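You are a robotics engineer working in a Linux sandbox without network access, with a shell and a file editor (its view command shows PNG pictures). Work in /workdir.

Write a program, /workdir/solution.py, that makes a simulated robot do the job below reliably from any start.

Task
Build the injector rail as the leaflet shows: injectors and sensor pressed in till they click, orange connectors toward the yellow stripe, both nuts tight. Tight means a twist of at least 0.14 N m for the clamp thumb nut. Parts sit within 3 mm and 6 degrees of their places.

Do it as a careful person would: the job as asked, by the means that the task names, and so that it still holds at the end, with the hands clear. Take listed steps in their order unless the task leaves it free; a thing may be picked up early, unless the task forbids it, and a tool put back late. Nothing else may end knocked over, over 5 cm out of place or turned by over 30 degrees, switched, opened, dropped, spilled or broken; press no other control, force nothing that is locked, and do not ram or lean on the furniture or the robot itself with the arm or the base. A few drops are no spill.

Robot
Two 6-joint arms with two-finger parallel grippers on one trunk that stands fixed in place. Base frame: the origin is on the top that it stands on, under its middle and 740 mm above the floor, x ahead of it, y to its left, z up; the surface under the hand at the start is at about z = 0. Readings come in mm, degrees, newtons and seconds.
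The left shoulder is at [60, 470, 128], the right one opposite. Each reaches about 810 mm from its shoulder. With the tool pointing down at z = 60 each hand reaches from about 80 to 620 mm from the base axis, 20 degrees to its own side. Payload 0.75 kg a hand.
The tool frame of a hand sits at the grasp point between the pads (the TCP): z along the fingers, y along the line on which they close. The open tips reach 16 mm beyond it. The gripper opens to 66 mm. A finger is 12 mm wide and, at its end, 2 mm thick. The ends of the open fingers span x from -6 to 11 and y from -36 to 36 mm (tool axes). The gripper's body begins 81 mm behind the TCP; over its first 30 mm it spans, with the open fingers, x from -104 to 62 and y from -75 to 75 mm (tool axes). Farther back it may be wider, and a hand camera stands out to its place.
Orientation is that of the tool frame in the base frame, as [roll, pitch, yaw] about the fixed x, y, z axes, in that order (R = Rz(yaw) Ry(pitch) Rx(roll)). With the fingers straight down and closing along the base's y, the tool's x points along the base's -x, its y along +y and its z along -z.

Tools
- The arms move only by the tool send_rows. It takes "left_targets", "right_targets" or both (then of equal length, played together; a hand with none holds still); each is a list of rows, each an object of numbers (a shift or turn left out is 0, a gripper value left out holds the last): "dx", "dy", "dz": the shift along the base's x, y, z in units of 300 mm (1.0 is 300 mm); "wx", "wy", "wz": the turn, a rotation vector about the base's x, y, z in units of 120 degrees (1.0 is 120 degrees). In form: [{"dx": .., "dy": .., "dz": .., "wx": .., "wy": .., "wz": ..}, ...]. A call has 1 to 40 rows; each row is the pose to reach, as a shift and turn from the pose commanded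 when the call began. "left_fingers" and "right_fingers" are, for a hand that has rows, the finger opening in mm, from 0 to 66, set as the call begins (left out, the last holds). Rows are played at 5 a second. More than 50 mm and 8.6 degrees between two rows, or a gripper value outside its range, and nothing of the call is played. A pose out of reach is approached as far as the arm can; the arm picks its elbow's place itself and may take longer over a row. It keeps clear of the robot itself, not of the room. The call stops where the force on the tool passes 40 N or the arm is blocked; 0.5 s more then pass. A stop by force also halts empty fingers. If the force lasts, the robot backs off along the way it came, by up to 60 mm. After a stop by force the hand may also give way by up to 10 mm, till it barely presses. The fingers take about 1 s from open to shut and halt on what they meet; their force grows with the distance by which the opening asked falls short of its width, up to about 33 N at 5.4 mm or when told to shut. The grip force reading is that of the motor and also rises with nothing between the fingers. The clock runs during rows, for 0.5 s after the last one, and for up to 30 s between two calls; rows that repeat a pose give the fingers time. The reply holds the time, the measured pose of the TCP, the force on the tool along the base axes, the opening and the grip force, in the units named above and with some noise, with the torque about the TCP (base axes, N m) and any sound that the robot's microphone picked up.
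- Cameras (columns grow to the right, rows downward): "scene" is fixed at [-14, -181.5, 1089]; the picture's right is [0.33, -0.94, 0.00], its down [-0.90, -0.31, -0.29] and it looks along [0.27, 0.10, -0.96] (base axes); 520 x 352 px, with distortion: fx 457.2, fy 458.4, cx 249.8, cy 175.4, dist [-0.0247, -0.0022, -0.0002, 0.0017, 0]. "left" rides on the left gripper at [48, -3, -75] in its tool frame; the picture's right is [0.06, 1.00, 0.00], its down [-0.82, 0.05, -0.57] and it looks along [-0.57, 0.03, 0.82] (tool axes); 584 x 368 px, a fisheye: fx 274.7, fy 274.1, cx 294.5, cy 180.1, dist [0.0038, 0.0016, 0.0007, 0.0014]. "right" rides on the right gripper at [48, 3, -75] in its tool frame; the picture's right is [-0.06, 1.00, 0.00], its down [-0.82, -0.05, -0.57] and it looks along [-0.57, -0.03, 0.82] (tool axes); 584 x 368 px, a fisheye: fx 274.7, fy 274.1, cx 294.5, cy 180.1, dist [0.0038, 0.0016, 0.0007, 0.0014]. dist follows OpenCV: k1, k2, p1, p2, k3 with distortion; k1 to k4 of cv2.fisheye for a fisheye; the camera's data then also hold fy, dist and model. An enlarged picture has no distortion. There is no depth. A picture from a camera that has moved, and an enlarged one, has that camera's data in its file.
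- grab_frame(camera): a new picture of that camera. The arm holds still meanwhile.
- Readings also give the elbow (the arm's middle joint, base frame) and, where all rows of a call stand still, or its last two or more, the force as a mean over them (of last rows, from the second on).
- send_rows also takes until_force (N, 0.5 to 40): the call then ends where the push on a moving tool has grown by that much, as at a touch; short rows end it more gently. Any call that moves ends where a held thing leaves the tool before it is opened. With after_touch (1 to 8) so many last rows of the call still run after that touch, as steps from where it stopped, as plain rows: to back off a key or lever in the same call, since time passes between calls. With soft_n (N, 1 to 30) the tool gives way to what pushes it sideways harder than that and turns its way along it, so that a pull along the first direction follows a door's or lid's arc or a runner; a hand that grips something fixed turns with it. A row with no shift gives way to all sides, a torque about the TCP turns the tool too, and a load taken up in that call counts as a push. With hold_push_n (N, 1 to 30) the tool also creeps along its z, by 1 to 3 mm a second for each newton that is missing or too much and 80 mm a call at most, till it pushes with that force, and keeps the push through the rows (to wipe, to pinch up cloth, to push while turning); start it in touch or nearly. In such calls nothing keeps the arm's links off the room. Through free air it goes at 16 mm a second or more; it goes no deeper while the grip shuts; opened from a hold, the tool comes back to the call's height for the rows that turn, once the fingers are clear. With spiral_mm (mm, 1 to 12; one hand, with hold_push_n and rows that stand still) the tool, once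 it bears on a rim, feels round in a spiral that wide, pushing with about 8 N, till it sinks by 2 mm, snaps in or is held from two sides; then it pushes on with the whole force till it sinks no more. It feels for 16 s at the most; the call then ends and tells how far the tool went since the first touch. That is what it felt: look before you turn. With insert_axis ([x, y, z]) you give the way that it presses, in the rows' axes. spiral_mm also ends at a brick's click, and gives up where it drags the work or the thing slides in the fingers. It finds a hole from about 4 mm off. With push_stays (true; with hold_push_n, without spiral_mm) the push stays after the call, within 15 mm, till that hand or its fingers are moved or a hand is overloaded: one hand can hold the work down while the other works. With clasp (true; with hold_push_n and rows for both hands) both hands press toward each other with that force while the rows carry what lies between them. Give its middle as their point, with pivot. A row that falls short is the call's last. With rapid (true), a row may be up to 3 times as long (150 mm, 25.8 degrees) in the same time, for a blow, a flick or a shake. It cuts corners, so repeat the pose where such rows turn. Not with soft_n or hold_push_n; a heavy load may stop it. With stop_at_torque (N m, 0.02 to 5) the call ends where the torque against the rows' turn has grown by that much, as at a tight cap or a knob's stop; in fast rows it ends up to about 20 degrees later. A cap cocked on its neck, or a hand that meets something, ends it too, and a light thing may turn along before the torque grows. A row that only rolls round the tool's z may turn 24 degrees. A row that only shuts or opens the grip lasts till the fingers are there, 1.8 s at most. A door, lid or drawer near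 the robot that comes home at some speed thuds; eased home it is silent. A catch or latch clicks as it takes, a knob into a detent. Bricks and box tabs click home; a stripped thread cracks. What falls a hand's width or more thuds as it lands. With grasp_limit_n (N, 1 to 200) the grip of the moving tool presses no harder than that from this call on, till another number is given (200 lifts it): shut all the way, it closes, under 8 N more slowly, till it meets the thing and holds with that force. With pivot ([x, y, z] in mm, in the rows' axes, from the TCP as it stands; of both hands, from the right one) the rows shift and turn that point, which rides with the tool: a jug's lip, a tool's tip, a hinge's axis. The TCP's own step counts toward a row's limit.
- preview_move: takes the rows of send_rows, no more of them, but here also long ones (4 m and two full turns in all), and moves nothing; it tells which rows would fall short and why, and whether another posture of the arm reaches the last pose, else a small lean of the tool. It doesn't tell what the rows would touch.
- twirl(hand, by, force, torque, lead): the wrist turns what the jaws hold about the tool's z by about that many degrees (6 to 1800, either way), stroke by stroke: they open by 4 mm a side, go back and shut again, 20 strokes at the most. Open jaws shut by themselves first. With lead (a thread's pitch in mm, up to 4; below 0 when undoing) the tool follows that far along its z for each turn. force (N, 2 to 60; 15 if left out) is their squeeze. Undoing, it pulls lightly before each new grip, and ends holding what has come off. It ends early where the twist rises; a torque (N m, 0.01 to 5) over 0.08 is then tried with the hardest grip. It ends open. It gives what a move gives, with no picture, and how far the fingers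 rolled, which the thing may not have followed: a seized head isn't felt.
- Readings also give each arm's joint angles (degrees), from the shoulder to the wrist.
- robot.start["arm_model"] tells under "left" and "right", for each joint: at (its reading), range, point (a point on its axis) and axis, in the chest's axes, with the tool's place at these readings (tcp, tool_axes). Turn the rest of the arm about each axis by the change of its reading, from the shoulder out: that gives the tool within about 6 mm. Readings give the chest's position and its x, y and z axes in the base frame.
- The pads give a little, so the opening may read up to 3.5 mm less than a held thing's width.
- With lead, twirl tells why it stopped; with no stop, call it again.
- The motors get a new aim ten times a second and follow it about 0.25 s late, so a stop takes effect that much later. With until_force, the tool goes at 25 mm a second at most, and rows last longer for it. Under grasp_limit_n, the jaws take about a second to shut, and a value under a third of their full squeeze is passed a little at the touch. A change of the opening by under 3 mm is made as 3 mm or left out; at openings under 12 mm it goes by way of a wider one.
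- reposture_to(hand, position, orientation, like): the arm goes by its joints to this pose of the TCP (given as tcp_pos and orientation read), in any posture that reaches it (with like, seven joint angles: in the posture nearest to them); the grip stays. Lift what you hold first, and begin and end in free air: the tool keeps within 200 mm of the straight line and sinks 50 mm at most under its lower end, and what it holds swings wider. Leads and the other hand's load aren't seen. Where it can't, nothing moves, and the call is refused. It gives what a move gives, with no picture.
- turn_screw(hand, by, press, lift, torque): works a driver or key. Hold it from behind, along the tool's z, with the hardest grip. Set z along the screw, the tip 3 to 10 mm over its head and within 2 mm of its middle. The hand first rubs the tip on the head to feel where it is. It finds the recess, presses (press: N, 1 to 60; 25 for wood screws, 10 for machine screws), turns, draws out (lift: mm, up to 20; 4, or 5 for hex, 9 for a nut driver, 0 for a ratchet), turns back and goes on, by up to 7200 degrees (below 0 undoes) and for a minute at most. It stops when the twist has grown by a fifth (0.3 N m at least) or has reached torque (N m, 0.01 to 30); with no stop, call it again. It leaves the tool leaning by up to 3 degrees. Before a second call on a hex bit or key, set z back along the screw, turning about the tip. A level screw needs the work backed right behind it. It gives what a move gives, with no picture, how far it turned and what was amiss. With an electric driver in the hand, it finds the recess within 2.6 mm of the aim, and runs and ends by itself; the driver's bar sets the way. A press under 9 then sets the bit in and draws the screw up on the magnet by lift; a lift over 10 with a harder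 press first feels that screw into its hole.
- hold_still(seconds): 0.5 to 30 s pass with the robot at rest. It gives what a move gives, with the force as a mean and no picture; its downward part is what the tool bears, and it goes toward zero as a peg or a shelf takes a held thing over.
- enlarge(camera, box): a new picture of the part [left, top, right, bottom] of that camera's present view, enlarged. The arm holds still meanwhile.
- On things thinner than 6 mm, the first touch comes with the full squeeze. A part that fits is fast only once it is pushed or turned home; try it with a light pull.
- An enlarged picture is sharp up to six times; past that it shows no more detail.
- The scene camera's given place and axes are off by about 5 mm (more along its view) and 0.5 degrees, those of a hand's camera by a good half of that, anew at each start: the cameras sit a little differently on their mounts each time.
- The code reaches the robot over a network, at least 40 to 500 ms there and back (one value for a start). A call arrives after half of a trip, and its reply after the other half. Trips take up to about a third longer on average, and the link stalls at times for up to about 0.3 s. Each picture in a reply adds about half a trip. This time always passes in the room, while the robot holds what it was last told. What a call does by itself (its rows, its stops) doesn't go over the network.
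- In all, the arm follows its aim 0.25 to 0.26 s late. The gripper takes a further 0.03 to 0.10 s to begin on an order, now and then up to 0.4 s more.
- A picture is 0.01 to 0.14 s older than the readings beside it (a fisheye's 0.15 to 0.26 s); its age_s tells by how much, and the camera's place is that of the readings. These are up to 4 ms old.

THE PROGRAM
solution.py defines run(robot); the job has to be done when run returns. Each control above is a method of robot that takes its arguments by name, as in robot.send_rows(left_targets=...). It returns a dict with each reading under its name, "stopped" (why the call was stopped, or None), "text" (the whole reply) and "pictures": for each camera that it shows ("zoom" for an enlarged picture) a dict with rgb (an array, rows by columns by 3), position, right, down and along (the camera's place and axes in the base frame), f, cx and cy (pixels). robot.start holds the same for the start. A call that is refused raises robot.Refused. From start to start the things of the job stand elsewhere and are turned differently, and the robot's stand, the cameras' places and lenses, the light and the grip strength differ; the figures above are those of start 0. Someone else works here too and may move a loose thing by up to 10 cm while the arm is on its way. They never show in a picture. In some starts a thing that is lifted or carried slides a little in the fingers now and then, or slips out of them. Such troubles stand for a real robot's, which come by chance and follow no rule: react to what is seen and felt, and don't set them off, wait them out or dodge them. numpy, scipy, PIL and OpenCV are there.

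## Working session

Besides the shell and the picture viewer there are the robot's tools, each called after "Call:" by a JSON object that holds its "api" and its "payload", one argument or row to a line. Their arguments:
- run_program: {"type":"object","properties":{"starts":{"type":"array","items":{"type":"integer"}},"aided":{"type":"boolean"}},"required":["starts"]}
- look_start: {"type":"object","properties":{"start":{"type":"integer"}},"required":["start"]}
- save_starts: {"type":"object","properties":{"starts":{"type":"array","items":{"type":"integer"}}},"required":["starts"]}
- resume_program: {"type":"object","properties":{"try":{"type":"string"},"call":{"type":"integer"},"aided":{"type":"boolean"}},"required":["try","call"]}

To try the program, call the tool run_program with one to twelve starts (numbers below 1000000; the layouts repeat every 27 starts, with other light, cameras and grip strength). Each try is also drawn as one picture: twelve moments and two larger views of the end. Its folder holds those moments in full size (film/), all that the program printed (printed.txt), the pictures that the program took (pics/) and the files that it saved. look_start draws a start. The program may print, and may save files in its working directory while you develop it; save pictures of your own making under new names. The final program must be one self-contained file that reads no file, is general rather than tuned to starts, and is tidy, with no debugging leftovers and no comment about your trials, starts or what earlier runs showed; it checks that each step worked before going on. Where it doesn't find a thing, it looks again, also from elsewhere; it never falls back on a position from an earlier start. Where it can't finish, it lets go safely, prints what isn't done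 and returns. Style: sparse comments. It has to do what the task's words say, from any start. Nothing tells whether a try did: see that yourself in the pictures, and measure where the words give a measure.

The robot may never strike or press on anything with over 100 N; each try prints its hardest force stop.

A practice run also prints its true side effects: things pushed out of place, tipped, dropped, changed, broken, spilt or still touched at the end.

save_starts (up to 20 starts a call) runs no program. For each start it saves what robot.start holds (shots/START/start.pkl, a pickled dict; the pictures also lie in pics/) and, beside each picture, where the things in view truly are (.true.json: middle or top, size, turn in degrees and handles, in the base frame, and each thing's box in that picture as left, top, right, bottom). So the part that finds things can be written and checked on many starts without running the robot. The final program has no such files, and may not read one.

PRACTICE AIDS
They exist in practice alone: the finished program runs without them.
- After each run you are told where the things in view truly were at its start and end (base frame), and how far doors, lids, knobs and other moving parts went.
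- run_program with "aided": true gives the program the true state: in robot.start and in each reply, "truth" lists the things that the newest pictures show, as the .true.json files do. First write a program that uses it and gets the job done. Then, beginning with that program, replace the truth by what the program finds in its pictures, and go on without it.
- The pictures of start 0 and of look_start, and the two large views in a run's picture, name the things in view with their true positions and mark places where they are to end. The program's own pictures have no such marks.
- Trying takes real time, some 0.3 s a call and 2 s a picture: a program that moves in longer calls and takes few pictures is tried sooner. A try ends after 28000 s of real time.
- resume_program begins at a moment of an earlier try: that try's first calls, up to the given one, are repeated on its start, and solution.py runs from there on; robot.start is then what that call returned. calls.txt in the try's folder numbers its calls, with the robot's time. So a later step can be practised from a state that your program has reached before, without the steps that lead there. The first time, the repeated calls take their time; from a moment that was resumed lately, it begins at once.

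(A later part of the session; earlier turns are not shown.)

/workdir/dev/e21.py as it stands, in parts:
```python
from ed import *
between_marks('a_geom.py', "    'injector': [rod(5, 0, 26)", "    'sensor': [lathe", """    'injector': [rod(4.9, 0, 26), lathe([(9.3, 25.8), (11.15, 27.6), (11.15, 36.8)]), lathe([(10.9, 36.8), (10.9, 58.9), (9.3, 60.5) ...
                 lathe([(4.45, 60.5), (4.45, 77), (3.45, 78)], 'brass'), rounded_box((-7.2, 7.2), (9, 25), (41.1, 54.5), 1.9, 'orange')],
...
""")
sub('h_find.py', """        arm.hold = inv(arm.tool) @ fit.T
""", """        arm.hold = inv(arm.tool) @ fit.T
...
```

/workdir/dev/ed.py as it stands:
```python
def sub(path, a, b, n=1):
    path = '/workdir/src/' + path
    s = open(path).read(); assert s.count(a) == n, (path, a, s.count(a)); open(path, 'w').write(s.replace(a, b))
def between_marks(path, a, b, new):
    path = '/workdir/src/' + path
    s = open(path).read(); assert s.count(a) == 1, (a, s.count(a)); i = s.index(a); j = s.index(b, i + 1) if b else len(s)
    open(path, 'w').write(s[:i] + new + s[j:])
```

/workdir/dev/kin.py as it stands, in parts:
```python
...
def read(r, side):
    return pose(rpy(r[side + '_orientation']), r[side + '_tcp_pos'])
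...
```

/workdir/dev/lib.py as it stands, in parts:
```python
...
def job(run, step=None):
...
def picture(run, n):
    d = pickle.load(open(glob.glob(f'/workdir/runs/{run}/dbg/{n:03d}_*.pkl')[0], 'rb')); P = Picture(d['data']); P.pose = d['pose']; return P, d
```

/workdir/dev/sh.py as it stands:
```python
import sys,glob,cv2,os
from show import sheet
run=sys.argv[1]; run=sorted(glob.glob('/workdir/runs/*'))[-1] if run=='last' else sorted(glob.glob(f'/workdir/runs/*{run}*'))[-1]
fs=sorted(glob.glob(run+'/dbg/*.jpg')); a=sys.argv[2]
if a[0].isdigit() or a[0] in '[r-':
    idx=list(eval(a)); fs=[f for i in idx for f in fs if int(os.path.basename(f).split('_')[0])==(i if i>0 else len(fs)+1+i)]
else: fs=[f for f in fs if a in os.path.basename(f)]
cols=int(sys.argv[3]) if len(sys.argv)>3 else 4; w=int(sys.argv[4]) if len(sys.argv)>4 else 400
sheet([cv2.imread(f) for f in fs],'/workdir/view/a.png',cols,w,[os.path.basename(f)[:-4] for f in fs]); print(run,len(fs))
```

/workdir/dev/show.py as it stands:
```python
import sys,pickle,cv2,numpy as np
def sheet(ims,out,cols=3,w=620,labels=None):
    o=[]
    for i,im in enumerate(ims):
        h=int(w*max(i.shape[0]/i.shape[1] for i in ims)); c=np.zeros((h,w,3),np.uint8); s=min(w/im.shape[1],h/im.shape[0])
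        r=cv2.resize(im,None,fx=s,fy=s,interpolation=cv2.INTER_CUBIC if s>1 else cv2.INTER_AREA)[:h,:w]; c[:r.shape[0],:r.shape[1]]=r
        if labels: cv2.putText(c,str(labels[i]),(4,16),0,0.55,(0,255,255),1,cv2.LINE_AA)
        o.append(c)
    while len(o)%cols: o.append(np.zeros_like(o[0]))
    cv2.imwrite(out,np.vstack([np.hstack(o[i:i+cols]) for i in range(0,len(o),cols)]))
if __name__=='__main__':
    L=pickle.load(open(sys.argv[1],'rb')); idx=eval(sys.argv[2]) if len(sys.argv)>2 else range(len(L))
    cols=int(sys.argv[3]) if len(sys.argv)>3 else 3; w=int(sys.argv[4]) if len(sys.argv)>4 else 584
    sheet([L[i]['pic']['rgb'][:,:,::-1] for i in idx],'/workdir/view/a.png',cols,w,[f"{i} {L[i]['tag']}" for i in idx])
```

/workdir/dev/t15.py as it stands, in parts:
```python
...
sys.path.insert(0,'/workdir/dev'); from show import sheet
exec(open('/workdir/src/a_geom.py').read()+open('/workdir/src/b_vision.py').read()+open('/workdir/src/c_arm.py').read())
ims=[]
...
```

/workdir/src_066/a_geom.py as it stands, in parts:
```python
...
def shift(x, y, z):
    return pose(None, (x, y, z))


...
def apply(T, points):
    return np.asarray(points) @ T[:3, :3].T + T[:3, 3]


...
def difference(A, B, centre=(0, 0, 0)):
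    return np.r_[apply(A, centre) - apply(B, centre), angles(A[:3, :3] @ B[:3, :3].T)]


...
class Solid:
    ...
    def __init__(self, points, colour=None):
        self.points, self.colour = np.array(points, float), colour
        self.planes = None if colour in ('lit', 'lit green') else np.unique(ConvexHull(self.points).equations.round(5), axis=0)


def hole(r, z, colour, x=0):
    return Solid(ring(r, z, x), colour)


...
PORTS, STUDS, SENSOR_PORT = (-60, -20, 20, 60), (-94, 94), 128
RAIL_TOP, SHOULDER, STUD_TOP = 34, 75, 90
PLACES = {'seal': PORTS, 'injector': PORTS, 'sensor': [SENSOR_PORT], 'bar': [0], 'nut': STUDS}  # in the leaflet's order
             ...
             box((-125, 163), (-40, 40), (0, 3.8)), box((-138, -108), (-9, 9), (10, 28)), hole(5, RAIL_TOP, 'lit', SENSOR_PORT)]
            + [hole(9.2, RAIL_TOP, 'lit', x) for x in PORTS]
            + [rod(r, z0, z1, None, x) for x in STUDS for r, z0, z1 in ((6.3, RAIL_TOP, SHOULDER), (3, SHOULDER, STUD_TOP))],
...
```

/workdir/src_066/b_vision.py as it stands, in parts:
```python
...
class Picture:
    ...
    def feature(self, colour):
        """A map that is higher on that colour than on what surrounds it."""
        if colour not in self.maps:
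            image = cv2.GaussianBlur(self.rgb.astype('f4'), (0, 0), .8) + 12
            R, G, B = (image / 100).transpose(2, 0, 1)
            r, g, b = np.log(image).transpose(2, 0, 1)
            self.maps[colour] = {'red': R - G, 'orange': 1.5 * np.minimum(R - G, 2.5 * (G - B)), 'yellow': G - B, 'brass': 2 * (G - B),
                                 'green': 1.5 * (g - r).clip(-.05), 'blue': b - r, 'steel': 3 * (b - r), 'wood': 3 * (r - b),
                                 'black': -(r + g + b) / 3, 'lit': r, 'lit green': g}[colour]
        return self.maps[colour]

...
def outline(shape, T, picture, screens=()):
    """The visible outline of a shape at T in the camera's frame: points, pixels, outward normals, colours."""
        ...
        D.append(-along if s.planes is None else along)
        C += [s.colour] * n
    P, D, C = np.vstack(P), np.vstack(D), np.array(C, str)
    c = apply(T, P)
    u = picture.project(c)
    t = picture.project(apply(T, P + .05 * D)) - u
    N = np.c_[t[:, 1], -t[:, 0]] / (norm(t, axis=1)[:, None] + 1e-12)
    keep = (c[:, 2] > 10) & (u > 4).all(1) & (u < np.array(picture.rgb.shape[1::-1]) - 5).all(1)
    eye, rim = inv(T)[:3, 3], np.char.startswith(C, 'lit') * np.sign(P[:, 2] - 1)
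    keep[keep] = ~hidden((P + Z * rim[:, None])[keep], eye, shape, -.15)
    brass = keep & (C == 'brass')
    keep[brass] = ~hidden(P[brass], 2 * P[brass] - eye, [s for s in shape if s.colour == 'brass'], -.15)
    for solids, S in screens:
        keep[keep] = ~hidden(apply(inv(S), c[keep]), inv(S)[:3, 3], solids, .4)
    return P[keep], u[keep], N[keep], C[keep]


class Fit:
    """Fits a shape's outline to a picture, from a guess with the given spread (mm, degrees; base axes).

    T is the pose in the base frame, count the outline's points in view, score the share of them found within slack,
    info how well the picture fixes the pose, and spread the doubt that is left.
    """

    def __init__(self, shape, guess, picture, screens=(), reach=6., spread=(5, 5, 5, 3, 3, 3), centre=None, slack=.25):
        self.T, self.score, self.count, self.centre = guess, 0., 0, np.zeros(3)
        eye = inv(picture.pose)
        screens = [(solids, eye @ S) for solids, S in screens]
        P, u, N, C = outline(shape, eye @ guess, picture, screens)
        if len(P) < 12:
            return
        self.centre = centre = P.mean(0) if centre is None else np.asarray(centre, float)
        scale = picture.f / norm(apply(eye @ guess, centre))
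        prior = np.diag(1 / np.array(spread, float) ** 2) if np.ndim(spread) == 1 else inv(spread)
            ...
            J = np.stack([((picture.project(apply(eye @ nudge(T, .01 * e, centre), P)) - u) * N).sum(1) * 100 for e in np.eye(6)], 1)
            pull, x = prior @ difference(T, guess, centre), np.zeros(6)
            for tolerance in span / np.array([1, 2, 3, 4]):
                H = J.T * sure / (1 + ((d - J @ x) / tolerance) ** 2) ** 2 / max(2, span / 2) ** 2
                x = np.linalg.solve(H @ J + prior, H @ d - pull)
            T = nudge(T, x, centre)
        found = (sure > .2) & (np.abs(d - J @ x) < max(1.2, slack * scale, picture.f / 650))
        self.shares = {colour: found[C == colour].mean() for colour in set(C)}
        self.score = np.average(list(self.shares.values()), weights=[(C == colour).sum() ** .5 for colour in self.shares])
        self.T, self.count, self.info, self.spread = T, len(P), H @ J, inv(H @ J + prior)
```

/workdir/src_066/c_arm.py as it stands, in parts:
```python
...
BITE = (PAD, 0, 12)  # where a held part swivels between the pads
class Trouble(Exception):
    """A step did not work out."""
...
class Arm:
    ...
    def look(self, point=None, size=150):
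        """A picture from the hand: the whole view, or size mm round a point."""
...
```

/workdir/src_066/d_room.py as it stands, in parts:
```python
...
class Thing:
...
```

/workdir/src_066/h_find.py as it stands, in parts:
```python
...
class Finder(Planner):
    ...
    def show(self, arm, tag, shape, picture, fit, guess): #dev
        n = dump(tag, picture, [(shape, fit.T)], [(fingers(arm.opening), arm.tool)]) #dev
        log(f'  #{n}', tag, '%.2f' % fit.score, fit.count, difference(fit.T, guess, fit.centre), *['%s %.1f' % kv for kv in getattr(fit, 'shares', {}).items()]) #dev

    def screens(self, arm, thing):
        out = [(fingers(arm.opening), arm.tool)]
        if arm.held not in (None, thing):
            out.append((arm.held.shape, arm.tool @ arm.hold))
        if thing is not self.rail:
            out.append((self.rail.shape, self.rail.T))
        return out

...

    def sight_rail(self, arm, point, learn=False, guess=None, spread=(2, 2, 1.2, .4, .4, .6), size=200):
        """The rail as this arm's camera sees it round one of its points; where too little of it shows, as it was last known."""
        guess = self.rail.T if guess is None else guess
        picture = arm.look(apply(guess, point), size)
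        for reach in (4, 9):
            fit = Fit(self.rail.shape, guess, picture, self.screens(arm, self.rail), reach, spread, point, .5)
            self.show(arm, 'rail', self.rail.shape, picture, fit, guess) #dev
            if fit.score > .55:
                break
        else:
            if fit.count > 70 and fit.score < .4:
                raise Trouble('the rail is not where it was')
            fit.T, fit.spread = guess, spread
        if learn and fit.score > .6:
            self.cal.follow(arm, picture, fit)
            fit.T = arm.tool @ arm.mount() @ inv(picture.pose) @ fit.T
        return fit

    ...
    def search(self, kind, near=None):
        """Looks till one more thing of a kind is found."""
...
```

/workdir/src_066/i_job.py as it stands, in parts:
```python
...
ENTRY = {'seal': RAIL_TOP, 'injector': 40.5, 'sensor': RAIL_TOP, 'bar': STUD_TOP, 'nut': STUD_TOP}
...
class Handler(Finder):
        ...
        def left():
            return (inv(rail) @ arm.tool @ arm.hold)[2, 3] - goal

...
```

View /workdir/view/a.png

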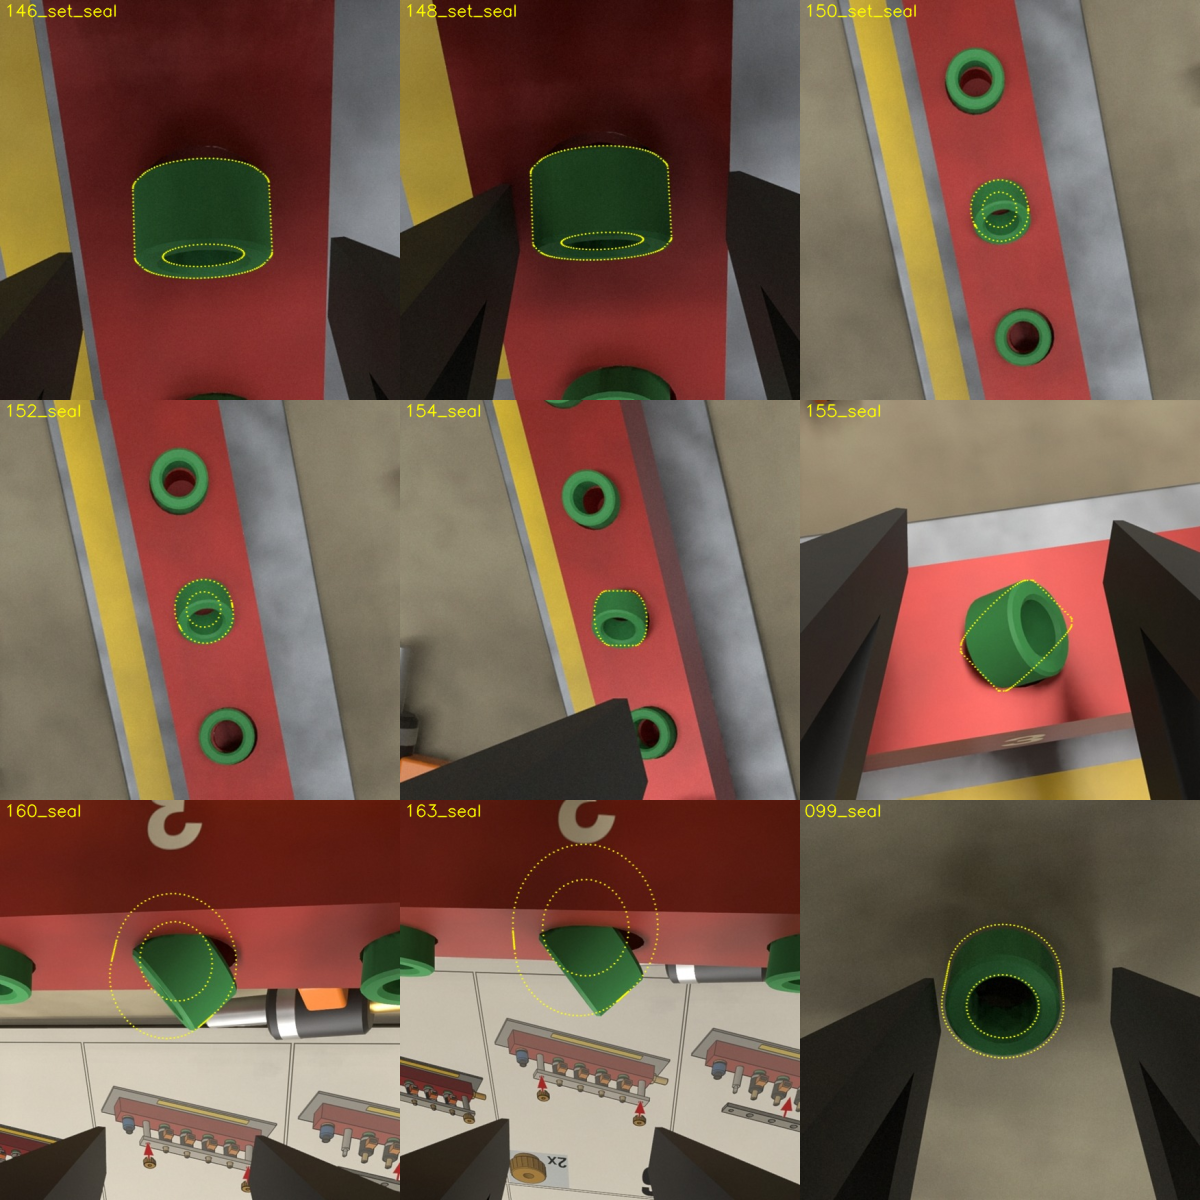

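```bash
cd /workdir/dev; cat > t39.py <<'EOF'
# along-axis robustness of sight_rail
from lib import *
import re
class FakeArm:
    held=None
def cases(pattern, every=1):
    n=0
    for run in sorted(glob.glob('/workdir/runs/'+pattern)):
        name=os.path.basename(run); step=None; opening=30; L=open(run+'/out.txt').read().split('\n'); kind=''; J=None
        for i,l in enumerate(L):
            if l.startswith('SAVED'): step=int(l[10:12]); J=None
            if l.startswith('====='): kind=l[6:].split()[0]
            m=re.match(r'\s+#(\d+) rail (\S+) (\d+)',l)
            if m and step is not None and float(m[2])>.55:
                n+=1
                if n%every: continue
                near=[re.search(r'open (\S+)',x) for x in L[i:i+3]]; near=[float(x[1]) for x in near if x]
                if not near or 'align' not in ' '.join(L[i:i+3]): continue
                J=J or job(name,step)
                P,d=picture(name,int(m[1])); tool=d['screens'][0]; T=d['items'][0]
                c=apply(inv(T),apply(tool,BITE)); x=min(PLACES[kind],key=lambda x:abs(x-c[0]))
                arm=FakeArm(); arm.opening=near[0]; arm.tool=tool; arm.look=lambda *a:P
                yield name,int(m[1]),kind,J,arm,T,np.array([x,0,ENTRY[kind]])
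Finder.show=lambda *a:None
if __name__=='__main__':
    res={}
    t0=time.process_time(); n=0
    for name,k,kind,J,arm,T,point in cases(sys.argv[1],int(sys.argv[2])):
        row=[]
        for d in (0,-7,-4,4,7):
            try: f=J.sight_rail(arm,point,guess=T@shift(d,d/4,0)); row.append((inv(T)@f.T@shift(*point))[0,3]-point[0])
            except Trouble: row.append(99)
            n+=1
        row=np.array(row); bad=np.abs(row[1:]-row[0])>1
        res.setdefault(kind,[]).append(bad)
        if bad.any() and len(sys.argv)>3: print(name,k,kind,row)
    for kind,b in res.items(): print(kind,len(b),np.mean(b,0))
    print('time',(time.process_time()-t0)/n)
EOF
time python3 t39.py "066_*" 3
```

```text
seal 37 [0.86 0.24 0.32 0.92]
injector 32 [0.91 0.47 0.56 0.88]
nut 28 [0.32 0.04 0.14 0.43]
sensor 12 [0.75 0.17 0.17 0.67]
time 0.15843065154311925
real	1m6.950s
user	1m26.339s
sys	0m0.771s
```

```bash
cd /workdir/dev; cat > e24.py <<'EOF'
from ed import *
sub('a_geom.py', "self.planes = None if colour in ('lit', 'lit green') else", "self.planes = None if str(colour).startswith('lit') else")
sub('a_geom.py', "+ [hole(9.2, RAIL_TOP, 'lit', x) for x in PORTS]", "+ [hole(9.2, RAIL_TOP, 'lit', x) for x in PORTS] + [hole(5.2, RAIL_TOP - 5, 'lit bore', x) for x in PORTS]")
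sub('b_vision.py', "'lit': r, 'lit green': g}", "'lit': r, 'lit bore': r, 'lit green': g}")
sub('b_vision.py', """    eye, rim = inv(T)[:3, 3], np.char.startswith(C, 'lit') * np.sign(P[:, 2] - 1)
""", """    eye, rim = inv(T)[:3, 3], np.char.startswith(C, 'lit') * np.sign(P[:, 2] - 1) + 5 * (C == 'lit bore')
    keep &= (C != 'lit bore') | (eye[2] - P[:, 2] > .7 * norm(eye - P, axis=1))
""")
between_marks('h_find.py', "        for reach in (4, 9):\n            fit = Fit(self.rail.shape, guess", "        if learn and fit.score > .6:", '''        for reach in (3.5, 9):
            # Little but its ports and ends tells where the rail is lengthwise.
            fits = [Fit(self.rail.shape, guess @ shift(x, 0, 0), picture, self.screens(arm, self.rail), reach, spread, point, .5) for x in slides]
            fit = max(fits, key=lambda f: f.score - .008 * norm(difference(f.T, guess, point)[:2]))
            self.show(arm, 'rail', self.rail.shape, picture, fit, guess) #dev
            if fit.score > .55:
                break
        else:
            if fit.count > 70 and fit.score < .4:
                raise Trouble('the rail is not where it was')
            fit.T, fit.spread = guess, spread
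''')
sub('h_find.py', "spread=(2, 2, 1.2, .4, .4, .6), size=200):", "spread=(2, 2, 1.2, .4, .4, .6), size=200, slides=(0, -3.5, 3.5, -7, 7)):")
EOF
python3 e24.py; time python3 t39.py "066_*" 3 v
```

```text
066_start28 104 injector [ -0.05 -14.74  -0.07   0.01  -0.02]
066_start28 134 injector [1.26 0.19 1.19 1.37 1.31]
066_start28 190 injector [-1.31 -1.33 -1.32 -1.25 -0.13]
066_start30 110 injector [  0.05 -13.45  -0.04   0.15  13.6 ]
066_start30 126 injector [ -0.01 -13.42  -0.09   0.11   0.01]
066_start30 160 sensor [ 0. -7. -4.  4.  7.]
066_start33 103 injector [ 0. -7. -4.  4.  7.]
066_start33 120 injector [ 0. -7. -4.  4.  7.]
066_start33 123 injector [-0. -7. -4.  4.  7.]
066_start33 198 nut [ 1.77 -4.07  1.7   1.81  1.76]
066_start37 164 injector [-0.08 -0.1  -0.15 -0.05 14.  ]
066_start37 204 nut [ 0.   -7.    0.07  0.15  0.12]
066_start40 154 injector [-1.22 -1.26 -1.27 -1.19 -0.03]
066_start40 174 injector [  0.   -13.33  -0.04   0.1    0.65]
066_start40 196 sensor [-0.2  -0.2  -0.38  1.72  2.41]
066_start40 205 sensor [-0.08 -0.25 -0.13  5.05  4.89]
066_start50 115 injector [-1.54  0.17 -1.42 -0.22 -0.72]
066_start50 136 injector [-1.01 -1.    0.07 -0.98  0.02]
066_start51 103 injector [  0.03 -14.   -11.69   0.66  14.01]
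066_start51 120 injector [ -0.09 -13.69  -0.69   0.02  -0.04]
066_start51 123 injector [  0.01 -14.03  -0.38  -0.8    0.03]
066_start51 139 injector [  0.91 -13.75   0.87   0.98   0.93]
066_start53 133 injector [  0.91 -13.73   0.87  -0.43   0.9 ]
066_start53 136 injector [  0.32 -14.33   0.26   0.42   0.33]
066_start53 163 injector [  0.62 -13.65   0.56   0.25   0.19]
seal 37 [0. 0. 0. 0.]
injector 32 [0.5  0.16 0.16 0.28]
nut 28 [0.07 0.   0.   0.  ]
sensor 12 [0.08 0.08 0.25 0.25]
time 0.5629130031614679
real	3m52.539s
user	5m6.029s
sys	0m1.537s
```

```bash
cd /workdir/dev; python3 - <<'EOF'
s=open('t39.py').read()
s=s.replace("""            m=re.match(r'\\s+#(\\d+) rail""","""            h=re.match(r'\\s+#(\\d+) hold',l)
            if h: hold=int(h[1])
            m=re.match(r'\\s+#(\\d+) rail""")
s=s.replace("""arm.look=lambda *a:P
""","""arm.look=lambda *a,P=P:P
                _,hd=picture(name,hold); arm.hold=inv(hd['screens'][0])@hd['items'][0]; arm.held=Thing(kind,np.eye(4))
""")
open('t39.py','w').write(s)
EOF
cat > t40.py <<'EOF'
from t39 import *
want=[('066_start28',104),('066_start30',110),('066_start51',103),('066_start53',133),('066_start40',205),('066_start50',115)]
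ims=[]
for run,k0 in want:
    for name,k,kind,J,arm,T,point in cases(run):
        if k!=k0: continue
        P=arm.look()
        for d in (0,-14,5)[:2]:
            d=5 if kind=='sensor' and d else d
            f=Fit(J.rail.shape,T@shift(d,0,0),P,J.screens(arm,J.rail),3.5,(2,2,1.2,.4,.4,.6),point,.5)
            print(run,k,d,'%.2f'%f.score,f.count,(inv(T)@f.T)[:3,3],{str(c):round(float(v),2) for c,v in f.shares.items()})
            im=np.ascontiguousarray(P.rgb[:,:,::-1]); eye=inv(P.pose)
            _,u,_,C=outline(J.rail.shape,eye@f.T,P,[(s,eye@S) for s,S in J.screens(arm,J.rail)])
            for x,y in u: cv2.circle(im,(int(x*16),int(y*16)),14,(0,255,255),-1,cv2.LINE_AA,4)
            ims.append(cv2.resize(im,(400,400),interpolation=cv2.INTER_AREA))
cv2.imwrite('/workdir/view/a.png',np.vstack([np.hstack(ims[i:i+4]) for i in range(0,12,4)]))
EOF
python3 t40.py
```

```text
066_start28 104 0 0.92 47 [-0.    0.02 -0.03] {'lit green': 0.5, 'green': 1.0, 'yellow': 1.0, 'red': 1.0}
066_start28 104 -14 1.00 41 [-13.99   0.02   0.02] {'yellow': 1.0, 'red': 1.0}
066_start30 110 0 0.87 57 [-0.06  0.    0.03] {'lit green': 1.0, 'green': 0.5, 'yellow': 1.0, 'red': 0.92}
066_start30 110 -14 0.82 49 [-13.62  -0.07  -0.02] {'lit green': 0.43, 'green': 0.6, 'yellow': 1.0, 'red': 1.0}
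066_start51 103 0 0.96 51 [ 0.01 -0.01  0.05] {'lit green': 1.0, 'green': 0.75, 'yellow': 1.0, 'red': 1.0}
066_start51 103 -14 0.90 43 [-14.    -0.     0.01] {'green': 0.0, 'yellow': 1.0, 'red': 1.0}
066_start53 133 0 0.74 63 [ 0.92 -0.01  0.01] {'red': 1.0, 'green': 0.55, 'lit green': 0.67, 'yellow': 1.0, 'black': 0.0}
066_start53 133 -14 0.72 51 [-13.7   -0.03   0.02] {'red': 1.0, 'brass': 0.0, 'green': 0.33, 'lit green': 0.5, 'yellow': 1.0}
066_start40 205 0 0.66 278 [-0.22 -0.1  -0.63] {'lit': 0.22, 'red': 0.91, 'brass': 0.61, 'green': 0.5, 'yellow': 1.0, 'orange': 0.32, 'black': 0.63}
066_start40 205 5 0.62 282 [ 3.08 -0.02  1.05] {'lit': 0.17, 'red': 0.74, 'brass': 0.46, 'green': 0.5, 'yellow': 0.5, 'orange': 0.76, 'black': 0.78}
066_start50 115 0 0.72 59 [-0.14  0.26 -0.01] {'orange': 0.85, 'brass': 0.73, 'black': 0.6}
066_start50 115 -14 0.23 55 [-14.44  -0.47   0.07] {'orange': 0.21, 'brass': 0.04, 'black': 0.47}
```

View /workdir/view/a.png

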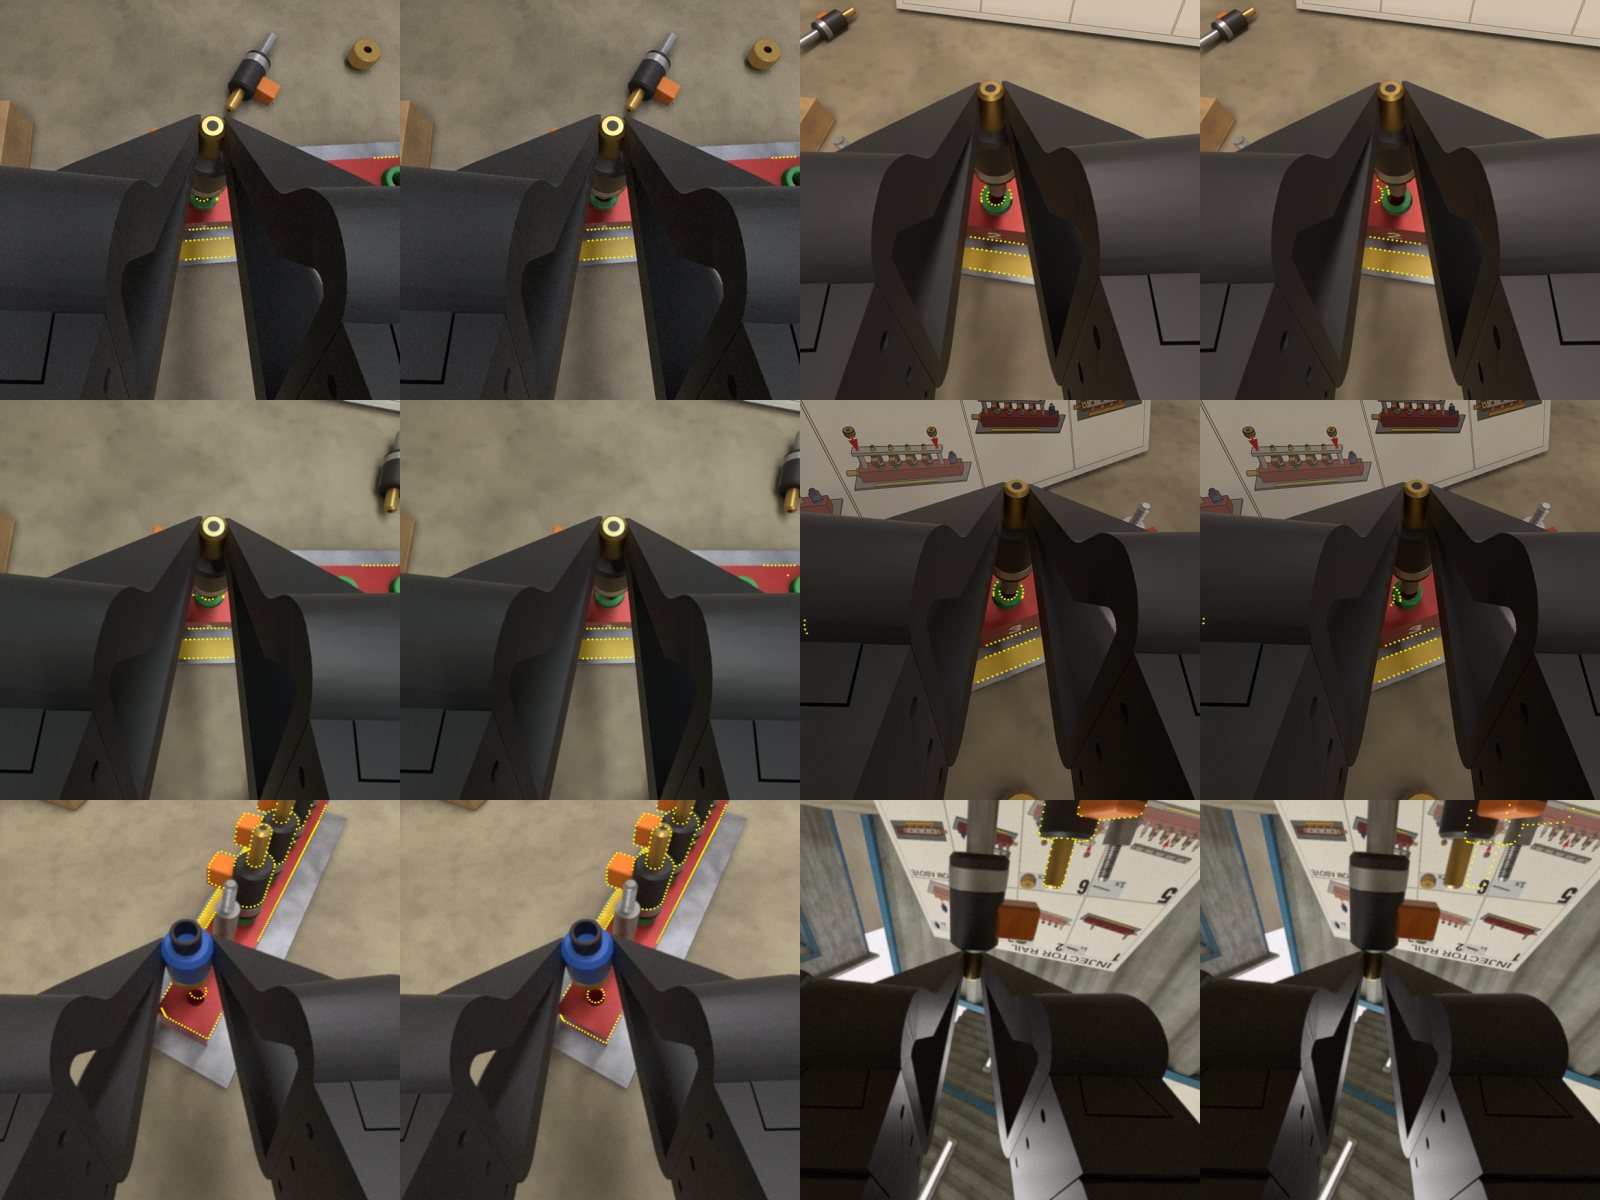

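```bash
cd /workdir/dev; cat > e25.py <<'EOF'
from ed import *
sub('b_vision.py', """        self.score = np.average(list(self.shares.values()), weights=[(C == colour).sum() ** .5 for colour in self.shares])
""", """        weights = [(C == colour).sum() ** .5 for colour in self.shares]
        self.score = np.average(list(self.shares.values()), weights=weights)
        self.evidence = (self.score - .4) * sum(weights)
""")
sub('b_vision.py', "self.T, self.score, self.count, self.centre = guess, 0., 0, np.zeros(3)", "self.T, self.score, self.evidence, self.count, self.centre = guess, 0., 0., 0, np.zeros(3)")
sub('b_vision.py', """    T is the pose in the base frame, count the outline's points in view, score the share of them found within slack,
    info how well the picture fixes the pose, and spread the doubt that is left.""", """    T is the pose in the base frame, count the outline's points in view, score the share of them found within slack,
    evidence a score that grows with their number, info how well the picture fixes the pose, and spread the doubt that is left.""")
sub('h_find.py', "key=lambda f: f.score - .008 * norm(difference(f.T, guess, point)[:2]))", "key=lambda f: f.evidence - .02 * norm(difference(f.T, guess, point)[:2]) ** 2)")
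EOF
python3 e25.py; time python3 t39.py "066_*" 3 v
```

```text
066_start28 134 injector [1.28 0.12 1.19 1.4  1.31]
066_start28 190 injector [ 0.05 -1.31 -0.1  -1.23  0.07]
066_start33 198 nut [ 1.8  -0.04  1.72  1.83  1.79]
066_start37 164 injector [-0.05 -0.04 -0.1   0.    6.81]
066_start40 154 injector [-1.22 -1.25 -1.29 -1.18 -0.1 ]
066_start40 188 sensor [-0.28 -0.14 -0.16  0.05  2.85]
066_start40 192 sensor [ 0.05 -0.31 -0.05  1.67  0.21]
066_start40 196 sensor [ 2.2  -0.21 -0.39  1.75  0.04]
066_start40 205 sensor [-0.08 -0.24 -0.12  2.6   2.28]
066_start50 115 injector [-1.54  0.17 -1.42 -0.22 -0.72]
066_start50 136 injector [-1.04 -1.01 -1.07 -1.    0.28]
066_start53 133 injector [ 0.92  0.88 -0.11  0.96  0.45]
066_start53 136 injector [ 0.31 -1.52  0.26  0.46  0.35]
seal 37 [0. 0. 0. 0.]
injector 32 [0.12 0.03 0.06 0.09]
nut 28 [0.04 0.   0.   0.  ]
sensor 12 [0.08 0.08 0.17 0.25]
time 0.6086900195229358
real	4m7.225s
user	5m30.656s
sys	0m1.777s
```

```bash
cd /workdir; ls runs/066_start42/pics | head -30 | tr '\n' ' '; ls runs/066_start42/pics | wc -l; grep -n "enlarge" runs/066_start42/calls.txt | head -12 | cut -c1-200
```

```text
000_left.json 000_left.png 000_right.json 000_right.png 000_scene.json 000_scene.png 004_scene.json 004_scene.png 005_zoom.json 005_zoom.png 008_left.json 008_left.png 009_zoom.json 009_zoom.png 011_zoom.json 011_zoom.png 014_zoom.json 014_zoom.png 016_zoom.json 016_zoom.png 019_zoom.json 019_zoom.png 021_zoom.json 021_zoom.png 022_zoom.json 022_zoom.png 026_right.json 026_right.png 027_zoom.json 027_zoom.png 936
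4:4 8.0 s enlarge
7:7 13.0 s enlarge
9:9 15.8 s enlarge
11:11 19.8 s enlarge
13:13 24.1 s enlarge
15:15 31.9 s enlarge
17:17 36.2 s enlarge
18:18 36.6 s enlarge
22:22 48.3 s enlarge
24:24 51.1 s enlarge
26:26 55.3 s enlarge
28:28 59.5 s enlarge
```

```bash
cd /workdir/dev; cat t28.py; for s in 27 28 29 30 33 35 37 40 50 51 53; do echo "== $s"; awk '/===== sensor/,/STOOD/' ../runs/066_start$s/out.txt | grep -B3 "dipped" | grep "rail\|dipped" | cut -c1-170 | sed 's/np.str_//' | tail -4; done
```

```text
import glob, re, sys
for p in sorted(glob.glob('/workdir/runs/05[27]_*/out.txt')):
    L = open(p).read().split('\n'); step=''; rec=[]
    for l in L:
        if l.startswith('====='):
            if step in ('injector','sensor') and rec: print(p.split('/')[-2][4:], step[:3], ' '.join(rec))
            step=l.split()[1]; rec=[]
        if step in ('injector','sensor'):
            m=re.search(r'firm (\S+) slid (\S+) \[(.*)\]', l)
            if m and float(m[2])>float(m[1])+.08:
                v=[float(x) for x in m[3].split()]; rec.append('SLID(%s>%s x%.1f z%.1f a%.0f)'%(m[1],m[2],v[0],v[2],v[4]))
            m=re.search(r' (dipped|down) \[(.*?)\]', l)
            if m:
                v=[float(x) for x in m[2].split()]; rec.append('%s(%.1f,%.1f)'%(m[1][:2],(v[0]**2+v[1]**2)**.5,v[2]))
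            if 'TROUBLE' in l: rec.append('T:'+l[16:50])
== 27
  t1160 dipped [-0.01  0.84 -4.85 -0.43 -0.6   0.18] F [-0.9 -2.8  3.4] open 19.8 19.0 
== 28
  t1259 dipped [ 0.06 -0.37 -5.67 -1.35 -0.64 -0.36] F [-0.6 -1.1  3.6] open 19.8 19.0 
== 29
  #167 rail 0.81 237 [ 0.23  0.    0.17  0.06 -0.06 -0.12] brass 0.8 black 0.5 yellow 1.0 orange 0.7 red 1.0
  t933 dipped [-0.81  0.18 -5.16  0.3   1.52 -0.03] F [-0.9 -0.7 -1.2] open 19.7 18.7 
== 30
  t875 dipped [-0.52  0.74 -2.88  0.43  0.8  -0.2 ] F [ 0.  -0.6  6.3] open 19.8 19.3 
  t889 dipped [-1.06  0.76 -6.18 -0.25  0.07  0.58] F [-1.7 -0.3  1.7] open 19.8 19.1 
== 33
  t1004 dipped [ 1.   -0.6  -5.64 -0.57  0.83  0.08] F [-1.1 -4.4  1.4] open 19.8 18.7 
== 35
  t902 dipped [ 1.48 -0.32 -6.34 -0.71  0.06  0.05] F [-0.5 -6.7  1.8] open 19.7 18.4 
== 37
  t1192 dipped [-0.74 -0.51 -6.89 -2.26 -0.29 -0.14] F [ 0.5 -3.2  1.4] open 19.7 19.7 
== 40
  t1368 dipped [ 0.74  0.61  1.32 -0.17 -1.05  0.58] F [  0.1 -10.   14.8] open 19.6 19.0 
  t1383 dipped [ 0.89  3.31  2.87 -0.26 -2.    0.76] F [-1.8 -7.2 16.1] open 19.6 18.9 
  #217 rail 0.76 197 [-1.27 -0.09  0.61 -0.01  0.03  0.29] brass 0.4 red 0.7 lit 1.0 green 1.0
  t1480 dipped [-0.32 -0.93 -6.41 -0.88 -0.22 -0.64] F [ 1.4 -2.5 -0.7] open 19.4 19.0 
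== 50
  #170 rail 0.73 207 [-0.02 -0.14 -0.09  0.03  0.08  0.07] green 0.5 red 1.0 brass 1.0 black 0.4 lit 1.0 orange 0.4
  t931 dipped [-0.42 -0.19 -5.39 -0.92 -0.02 -0.2 ] F [ 1.6  3.4 -1.5] open 19.8 19.2 
== 51
  t992 dipped [ 0.16  0.26 -6.46 -0.37  0.03 -0.28] F [-1.  -2.3  2.4] open 19.8 19.2 
== 53
  t1292 dipped [-0.11  0.3  -5.79 -0.07  0.81  0.46] F [-3.  -0.2  3.2] open 19.8 19.0 
```

```bash
cd /workdir/dev; awk '/===== sensor/,/STOOD/' ../runs/066_start40/out.txt | grep "rail\|dipped\|hold\|plan" | cut -c1-170 | head -24; python3 sh.py 066_start40 "[183,184,185,186,188,192,196,205]" 4 400
```

```text
plan sensor direct right 0.2 [ 327.21 -208.29   10.39] [  31.69   33.38   90.36   21.36   88.35 -151.38] [-0.61  0.11 -0.79] -> [135.25 -83.98  33.98] [104.26   9.77 128.
  #184 hold 0.75 208 [-0.17 -0.14  0.34  0.01  0.03  0.02] brass 0.6 blue 0.9 black 0.7
  #185 rail 0.80 309 [ 0.92  1.48 -0.33  0.23  0.08  0.06] orange 0.9 black 0.8 yellow 1.0 red 0.9 brass 0.8 lit 0.2 green 0.0
  #186 hold 0.87 204 [ 0.04 -0.03 -0.15 -0.    0.01 -0.  ] brass 0.7 blue 0.8 black 1.0
  #187 rail 0.77 257 [ 1.38  0.44 -1.1   0.18  0.04  0.04] orange 0.8 black 0.8 yellow 1.0 red 0.9 brass 0.5 lit 0.2 green 0.0
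  #188 rail 0.75 247 [ 0.88  0.1  -1.17  0.2   0.05 -0.04] orange 0.7 black 0.7 yellow 0.9 red 1.0 brass 0.5 lit 0.0 green 0.0
  t1296 dipped [ 2.25  4.87  3.05  0.01 -1.16  0.76] F [ -2.2 -10.7  16.6] open 19.6 18.7 
  #189 hold 0.89 201 [ 0.05  0.09 -0.13 -1.1   1.84 -0.  ] brass 0.8 blue 0.8 black 1.0
  #190 rail 0.82 254 [ 1.31  0.41 -1.59  0.3   0.09  0.05] orange 0.8 black 0.7 yellow 1.0 red 1.0 brass 0.7 green 0.0
  #191 rail 0.72 256 [ 1.68  0.9  -1.64  0.28  0.11  0.02] orange 0.7 black 0.7 yellow 1.0 red 0.9 brass 0.3 green 0.7
  #192 rail 0.75 257 [ 1.96  0.78 -1.28  0.25  0.13 -0.1 ] orange 0.6 black 0.6 yellow 1.0 red 1.0 brass 0.6 green 0.3
  #193 rail 0.73 256 [ 1.71  0.67 -1.66  0.3   0.12 -0.05] orange 0.7 black 0.6 yellow 1.0 red 0.9 brass 0.6 green 0.3
  t1324 dipped [ 0.18  2.32  3.28 -0.16 -2.35  0.1 ] F [ -0.9 -11.1  17. ] open 19.6 19.0 
  #194 hold 0.86 200 [ 0.01  0.04 -0.14 -1.22  2.09  0.02] brass 0.8 blue 0.8 black 1.0
  #195 rail 0.71 269 [ 1.45  0.94 -1.39  0.31  0.1  -0.13] orange 0.5 black 0.7 yellow 1.0 red 1.0 brass 0.6 lit 0.2 green 0.0
  #196 rail 0.61 269 [ 1.49  0.77 -1.32  0.42  0.19 -0.04] orange 0.6 black 0.5 yellow 0.8 red 0.8 brass 0.3 lit 0.2 green 0.7
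  #197 rail 0.66 266 [ 1.57  1.03 -1.23  0.5   0.22 -0.12] orange 0.6 black 0.5 yellow 0.7 red 0.9 brass 0.5 lit 0.3 green 0.7
  t1352 dipped [ 1.87  2.74  2.63  0.04 -2.24  0.39] F [-0.3 -8.7 16. ] open 19.6 18.4 
  #198 hold 0.88 205 [ 0.01  0.05  0.01 -0.99  1.64  0.01] brass 0.9 blue 0.8 black 1.0
  #199 rail 0.61 261 [ 1.48  1.24 -1.2   0.55  0.27 -0.12] orange 0.7 black 0.5 yellow 0.2 red 0.9 brass 0.4 lit 0.5 green 1.0
  #200 rail 0.46 260 [ 1.58  1.1  -0.9   0.67  0.24 -0.14] orange 0.5 black 0.4 yellow 0.0 red 0.9 brass 0.2 lit 0.0 green 0.0
  #201 rail 0.46 260 [ 1.56  1.11 -0.89  0.68  0.24 -0.14] orange 0.5 black 0.4 yellow 0.0 red 0.9 brass 0.2 lit 0.0 green 0.0
  #202 rail 0.50 262 [ 1.45  0.7  -1.2   0.65  0.26 -0.05] orange 0.5 black 0.4 yellow 0.1 red 0.9 brass 0.3 green 0.3
  #203 rail 0.50 262 [ 1.43  0.71 -1.21  0.64  0.25 -0.06] orange 0.5 black 0.4 yellow 0.1 red 0.9 brass 0.3 green 0.3
/workdir/runs/066_start40 8
```

View /workdir/view/a.png

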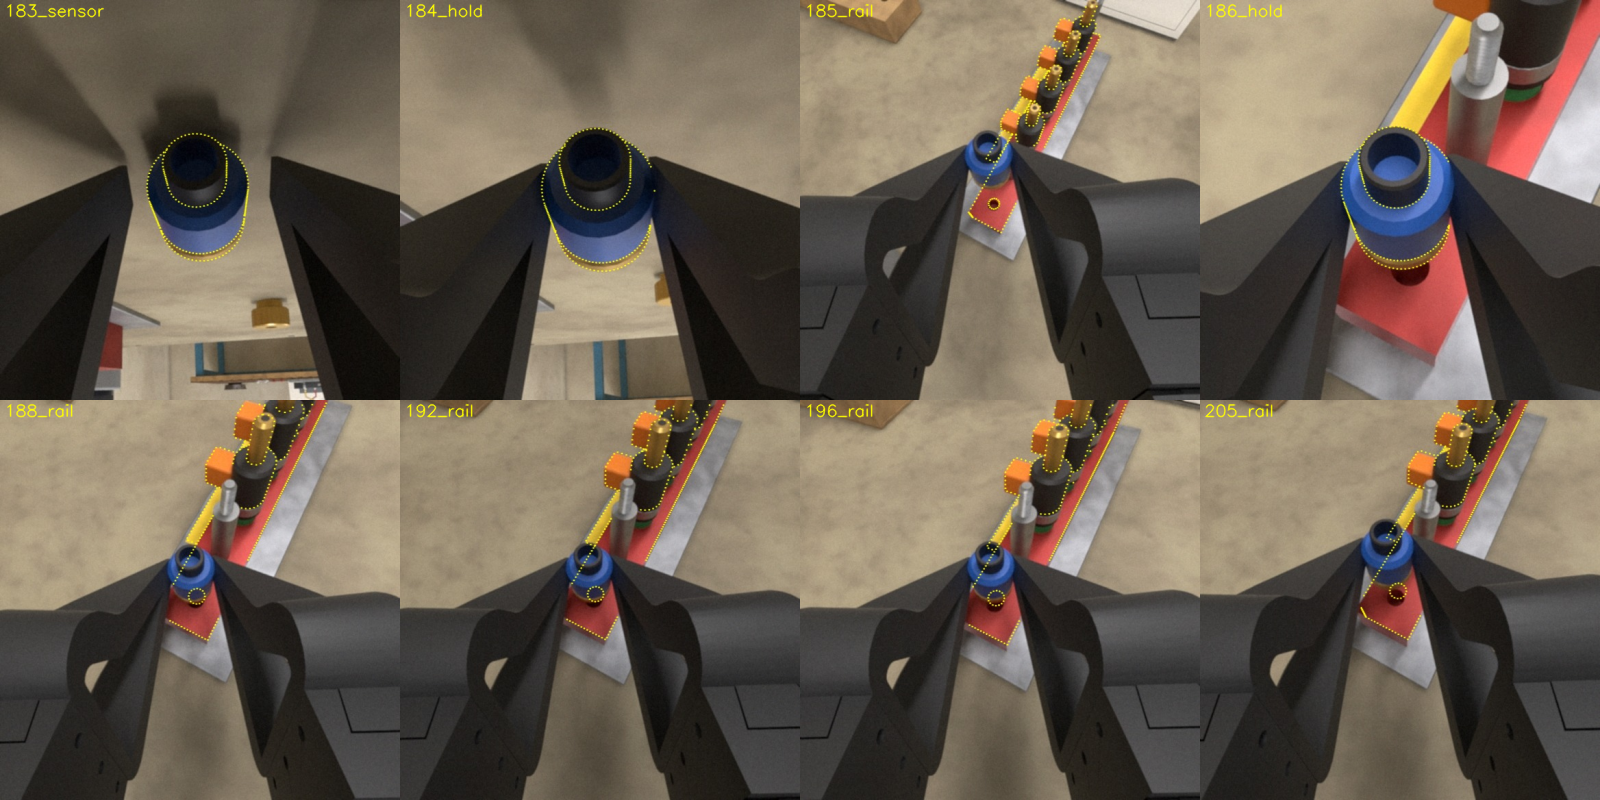

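```bash
cd /workdir/dev; cat > t41.py <<'EOF'
from t39 import *
res={}
for name,k,kind,J,arm,T,point in cases(sys.argv[1],int(sys.argv[2])):
    if kind not in sys.argv[3]: continue
    row=''
    for sp in ((2,2,1.2,.4,.4,.6),(2,2,1.5,1,1,1),(2.5,2.5,2,2,2,1.5)):
        try: f=J.sight_rail(arm,point,guess=T,spread=sp)
        except Trouble: continue
        d=difference(inv(T)@f.T,np.eye(4),point)
        row+=' | %.2f lit %.1f %s'%(f.score,getattr(f,'shares',{}).get('lit',-1),' '.join('%5.1f'%v for v in d))
    print(name[4:],k,kind[:3],row)
EOF
python3 t41.py "066_start[34]*" 2 sensor
```

```text
start30 157 sen  | 0.92 lit 1.0   0.0  -0.0   0.0   0.0   0.0  -0.0 | 0.92 lit 1.0  -0.0  -0.1  -0.0   0.1   0.1  -0.0 | 0.93 lit 1.0  -0.2  -0.2  -0.1   0.4   0.2  -0.0
start30 160 sen  | 0.66 lit 1.0   0.9   0.3   0.5   0.0  -0.0   0.2 | 0.68 lit 1.0  -0.3  -0.2  -0.2   0.4   0.0   0.2 | 0.79 lit 1.0   0.7   0.2   0.5   0.5  -0.1   0.3
start33 174 sen  | 0.78 lit 1.0  -0.0  -0.1  -0.1  -0.0   0.0  -0.0 | 0.79 lit 1.0   0.0  -0.0  -0.0  -0.0   0.0  -0.0 | 0.88 lit 0.6   0.0  -0.3   0.1   0.8   0.0  -0.0
start35 164 sen  | 0.81 lit 0.9  -0.1   0.0  -0.0  -0.0   0.0   0.1 | 0.82 lit 1.0   0.0  -0.0  -0.1  -0.3   0.1  -0.0 | 0.84 lit 0.9  -0.1   0.0  -0.0   0.1   0.0   0.2
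start37 180 sen  | 0.91 lit -1.0   0.1  -0.1   0.1  -0.0  -0.0  -0.0 | 0.92 lit -1.0  -0.3   0.1   0.1  -0.2  -0.3  -0.0 | 0.91 lit -1.0  -0.0  -0.0   0.3  -0.1  -0.3  -0.0
start40 188 sen  | 0.77 lit -1.0  -0.3  -0.1  -0.3  -0.1   0.0  -0.0 | 0.78 lit 0.0   0.1  -0.0  -0.2  -0.2   0.3  -0.1 | 0.77 lit 0.0   0.1  -0.0  -0.3  -0.2   0.3  -0.1
start40 191 sen  | 0.77 lit -1.0   0.0  -0.3  -0.4  -0.3   0.1  -0.1 | 0.73 lit -1.0  -0.1  -0.5  -0.6  -0.5   0.4  -0.2 | 0.74 lit -1.0  -0.2  -0.5  -0.9  -0.5   0.5  -0.2
start40 193 sen  | 0.78 lit -1.0  -0.2  -0.3  -0.4  -0.2   0.1  -0.1 | 0.80 lit -1.0  -0.2  -0.4  -0.7  -0.4   0.3  -0.2 | 0.80 lit -1.0  -0.2  -0.4  -1.1  -0.3   0.5  -0.2
start40 196 sen  | 0.63 lit 0.0   2.2  -0.1   0.7  -0.6   0.1  -0.1 | 0.70 lit 0.4   0.3  -0.4  -0.8  -0.7   0.5  -0.2 | 0.71 lit 0.3   0.2  -0.5  -1.2  -0.7   0.8  -0.3
start40 199 sen  | 0.66 lit 0.3   2.4   0.2   0.8  -0.5   0.0  -0.0 | 0.65 lit 0.3   0.0  -0.1  -0.8  -0.5   0.3  -0.1 | 0.66 lit 0.3   0.4  -0.0  -1.3  -0.6   0.9  -0.1
start40 206 sen  | 0.66 lit 0.4   2.6   0.3   0.8  -0.5   0.0   0.0 | 0.67 lit 0.1   0.3  -0.0  -0.9  -0.5   0.5  -0.1 | 0.65 lit 0.1   0.2  -0.1  -1.1  -0.5   0.6  -0.1
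start40 216 sen  | 0.74 lit 1.0   0.5   0.2   0.4   0.1  -0.1   0.1 | 0.77 lit 1.0   0.6   0.2   0.4   0.2  -0.2   0.1 | 0.76 lit 1.0   1.1   0.3   0.7   0.3  -0.4   0.2
```

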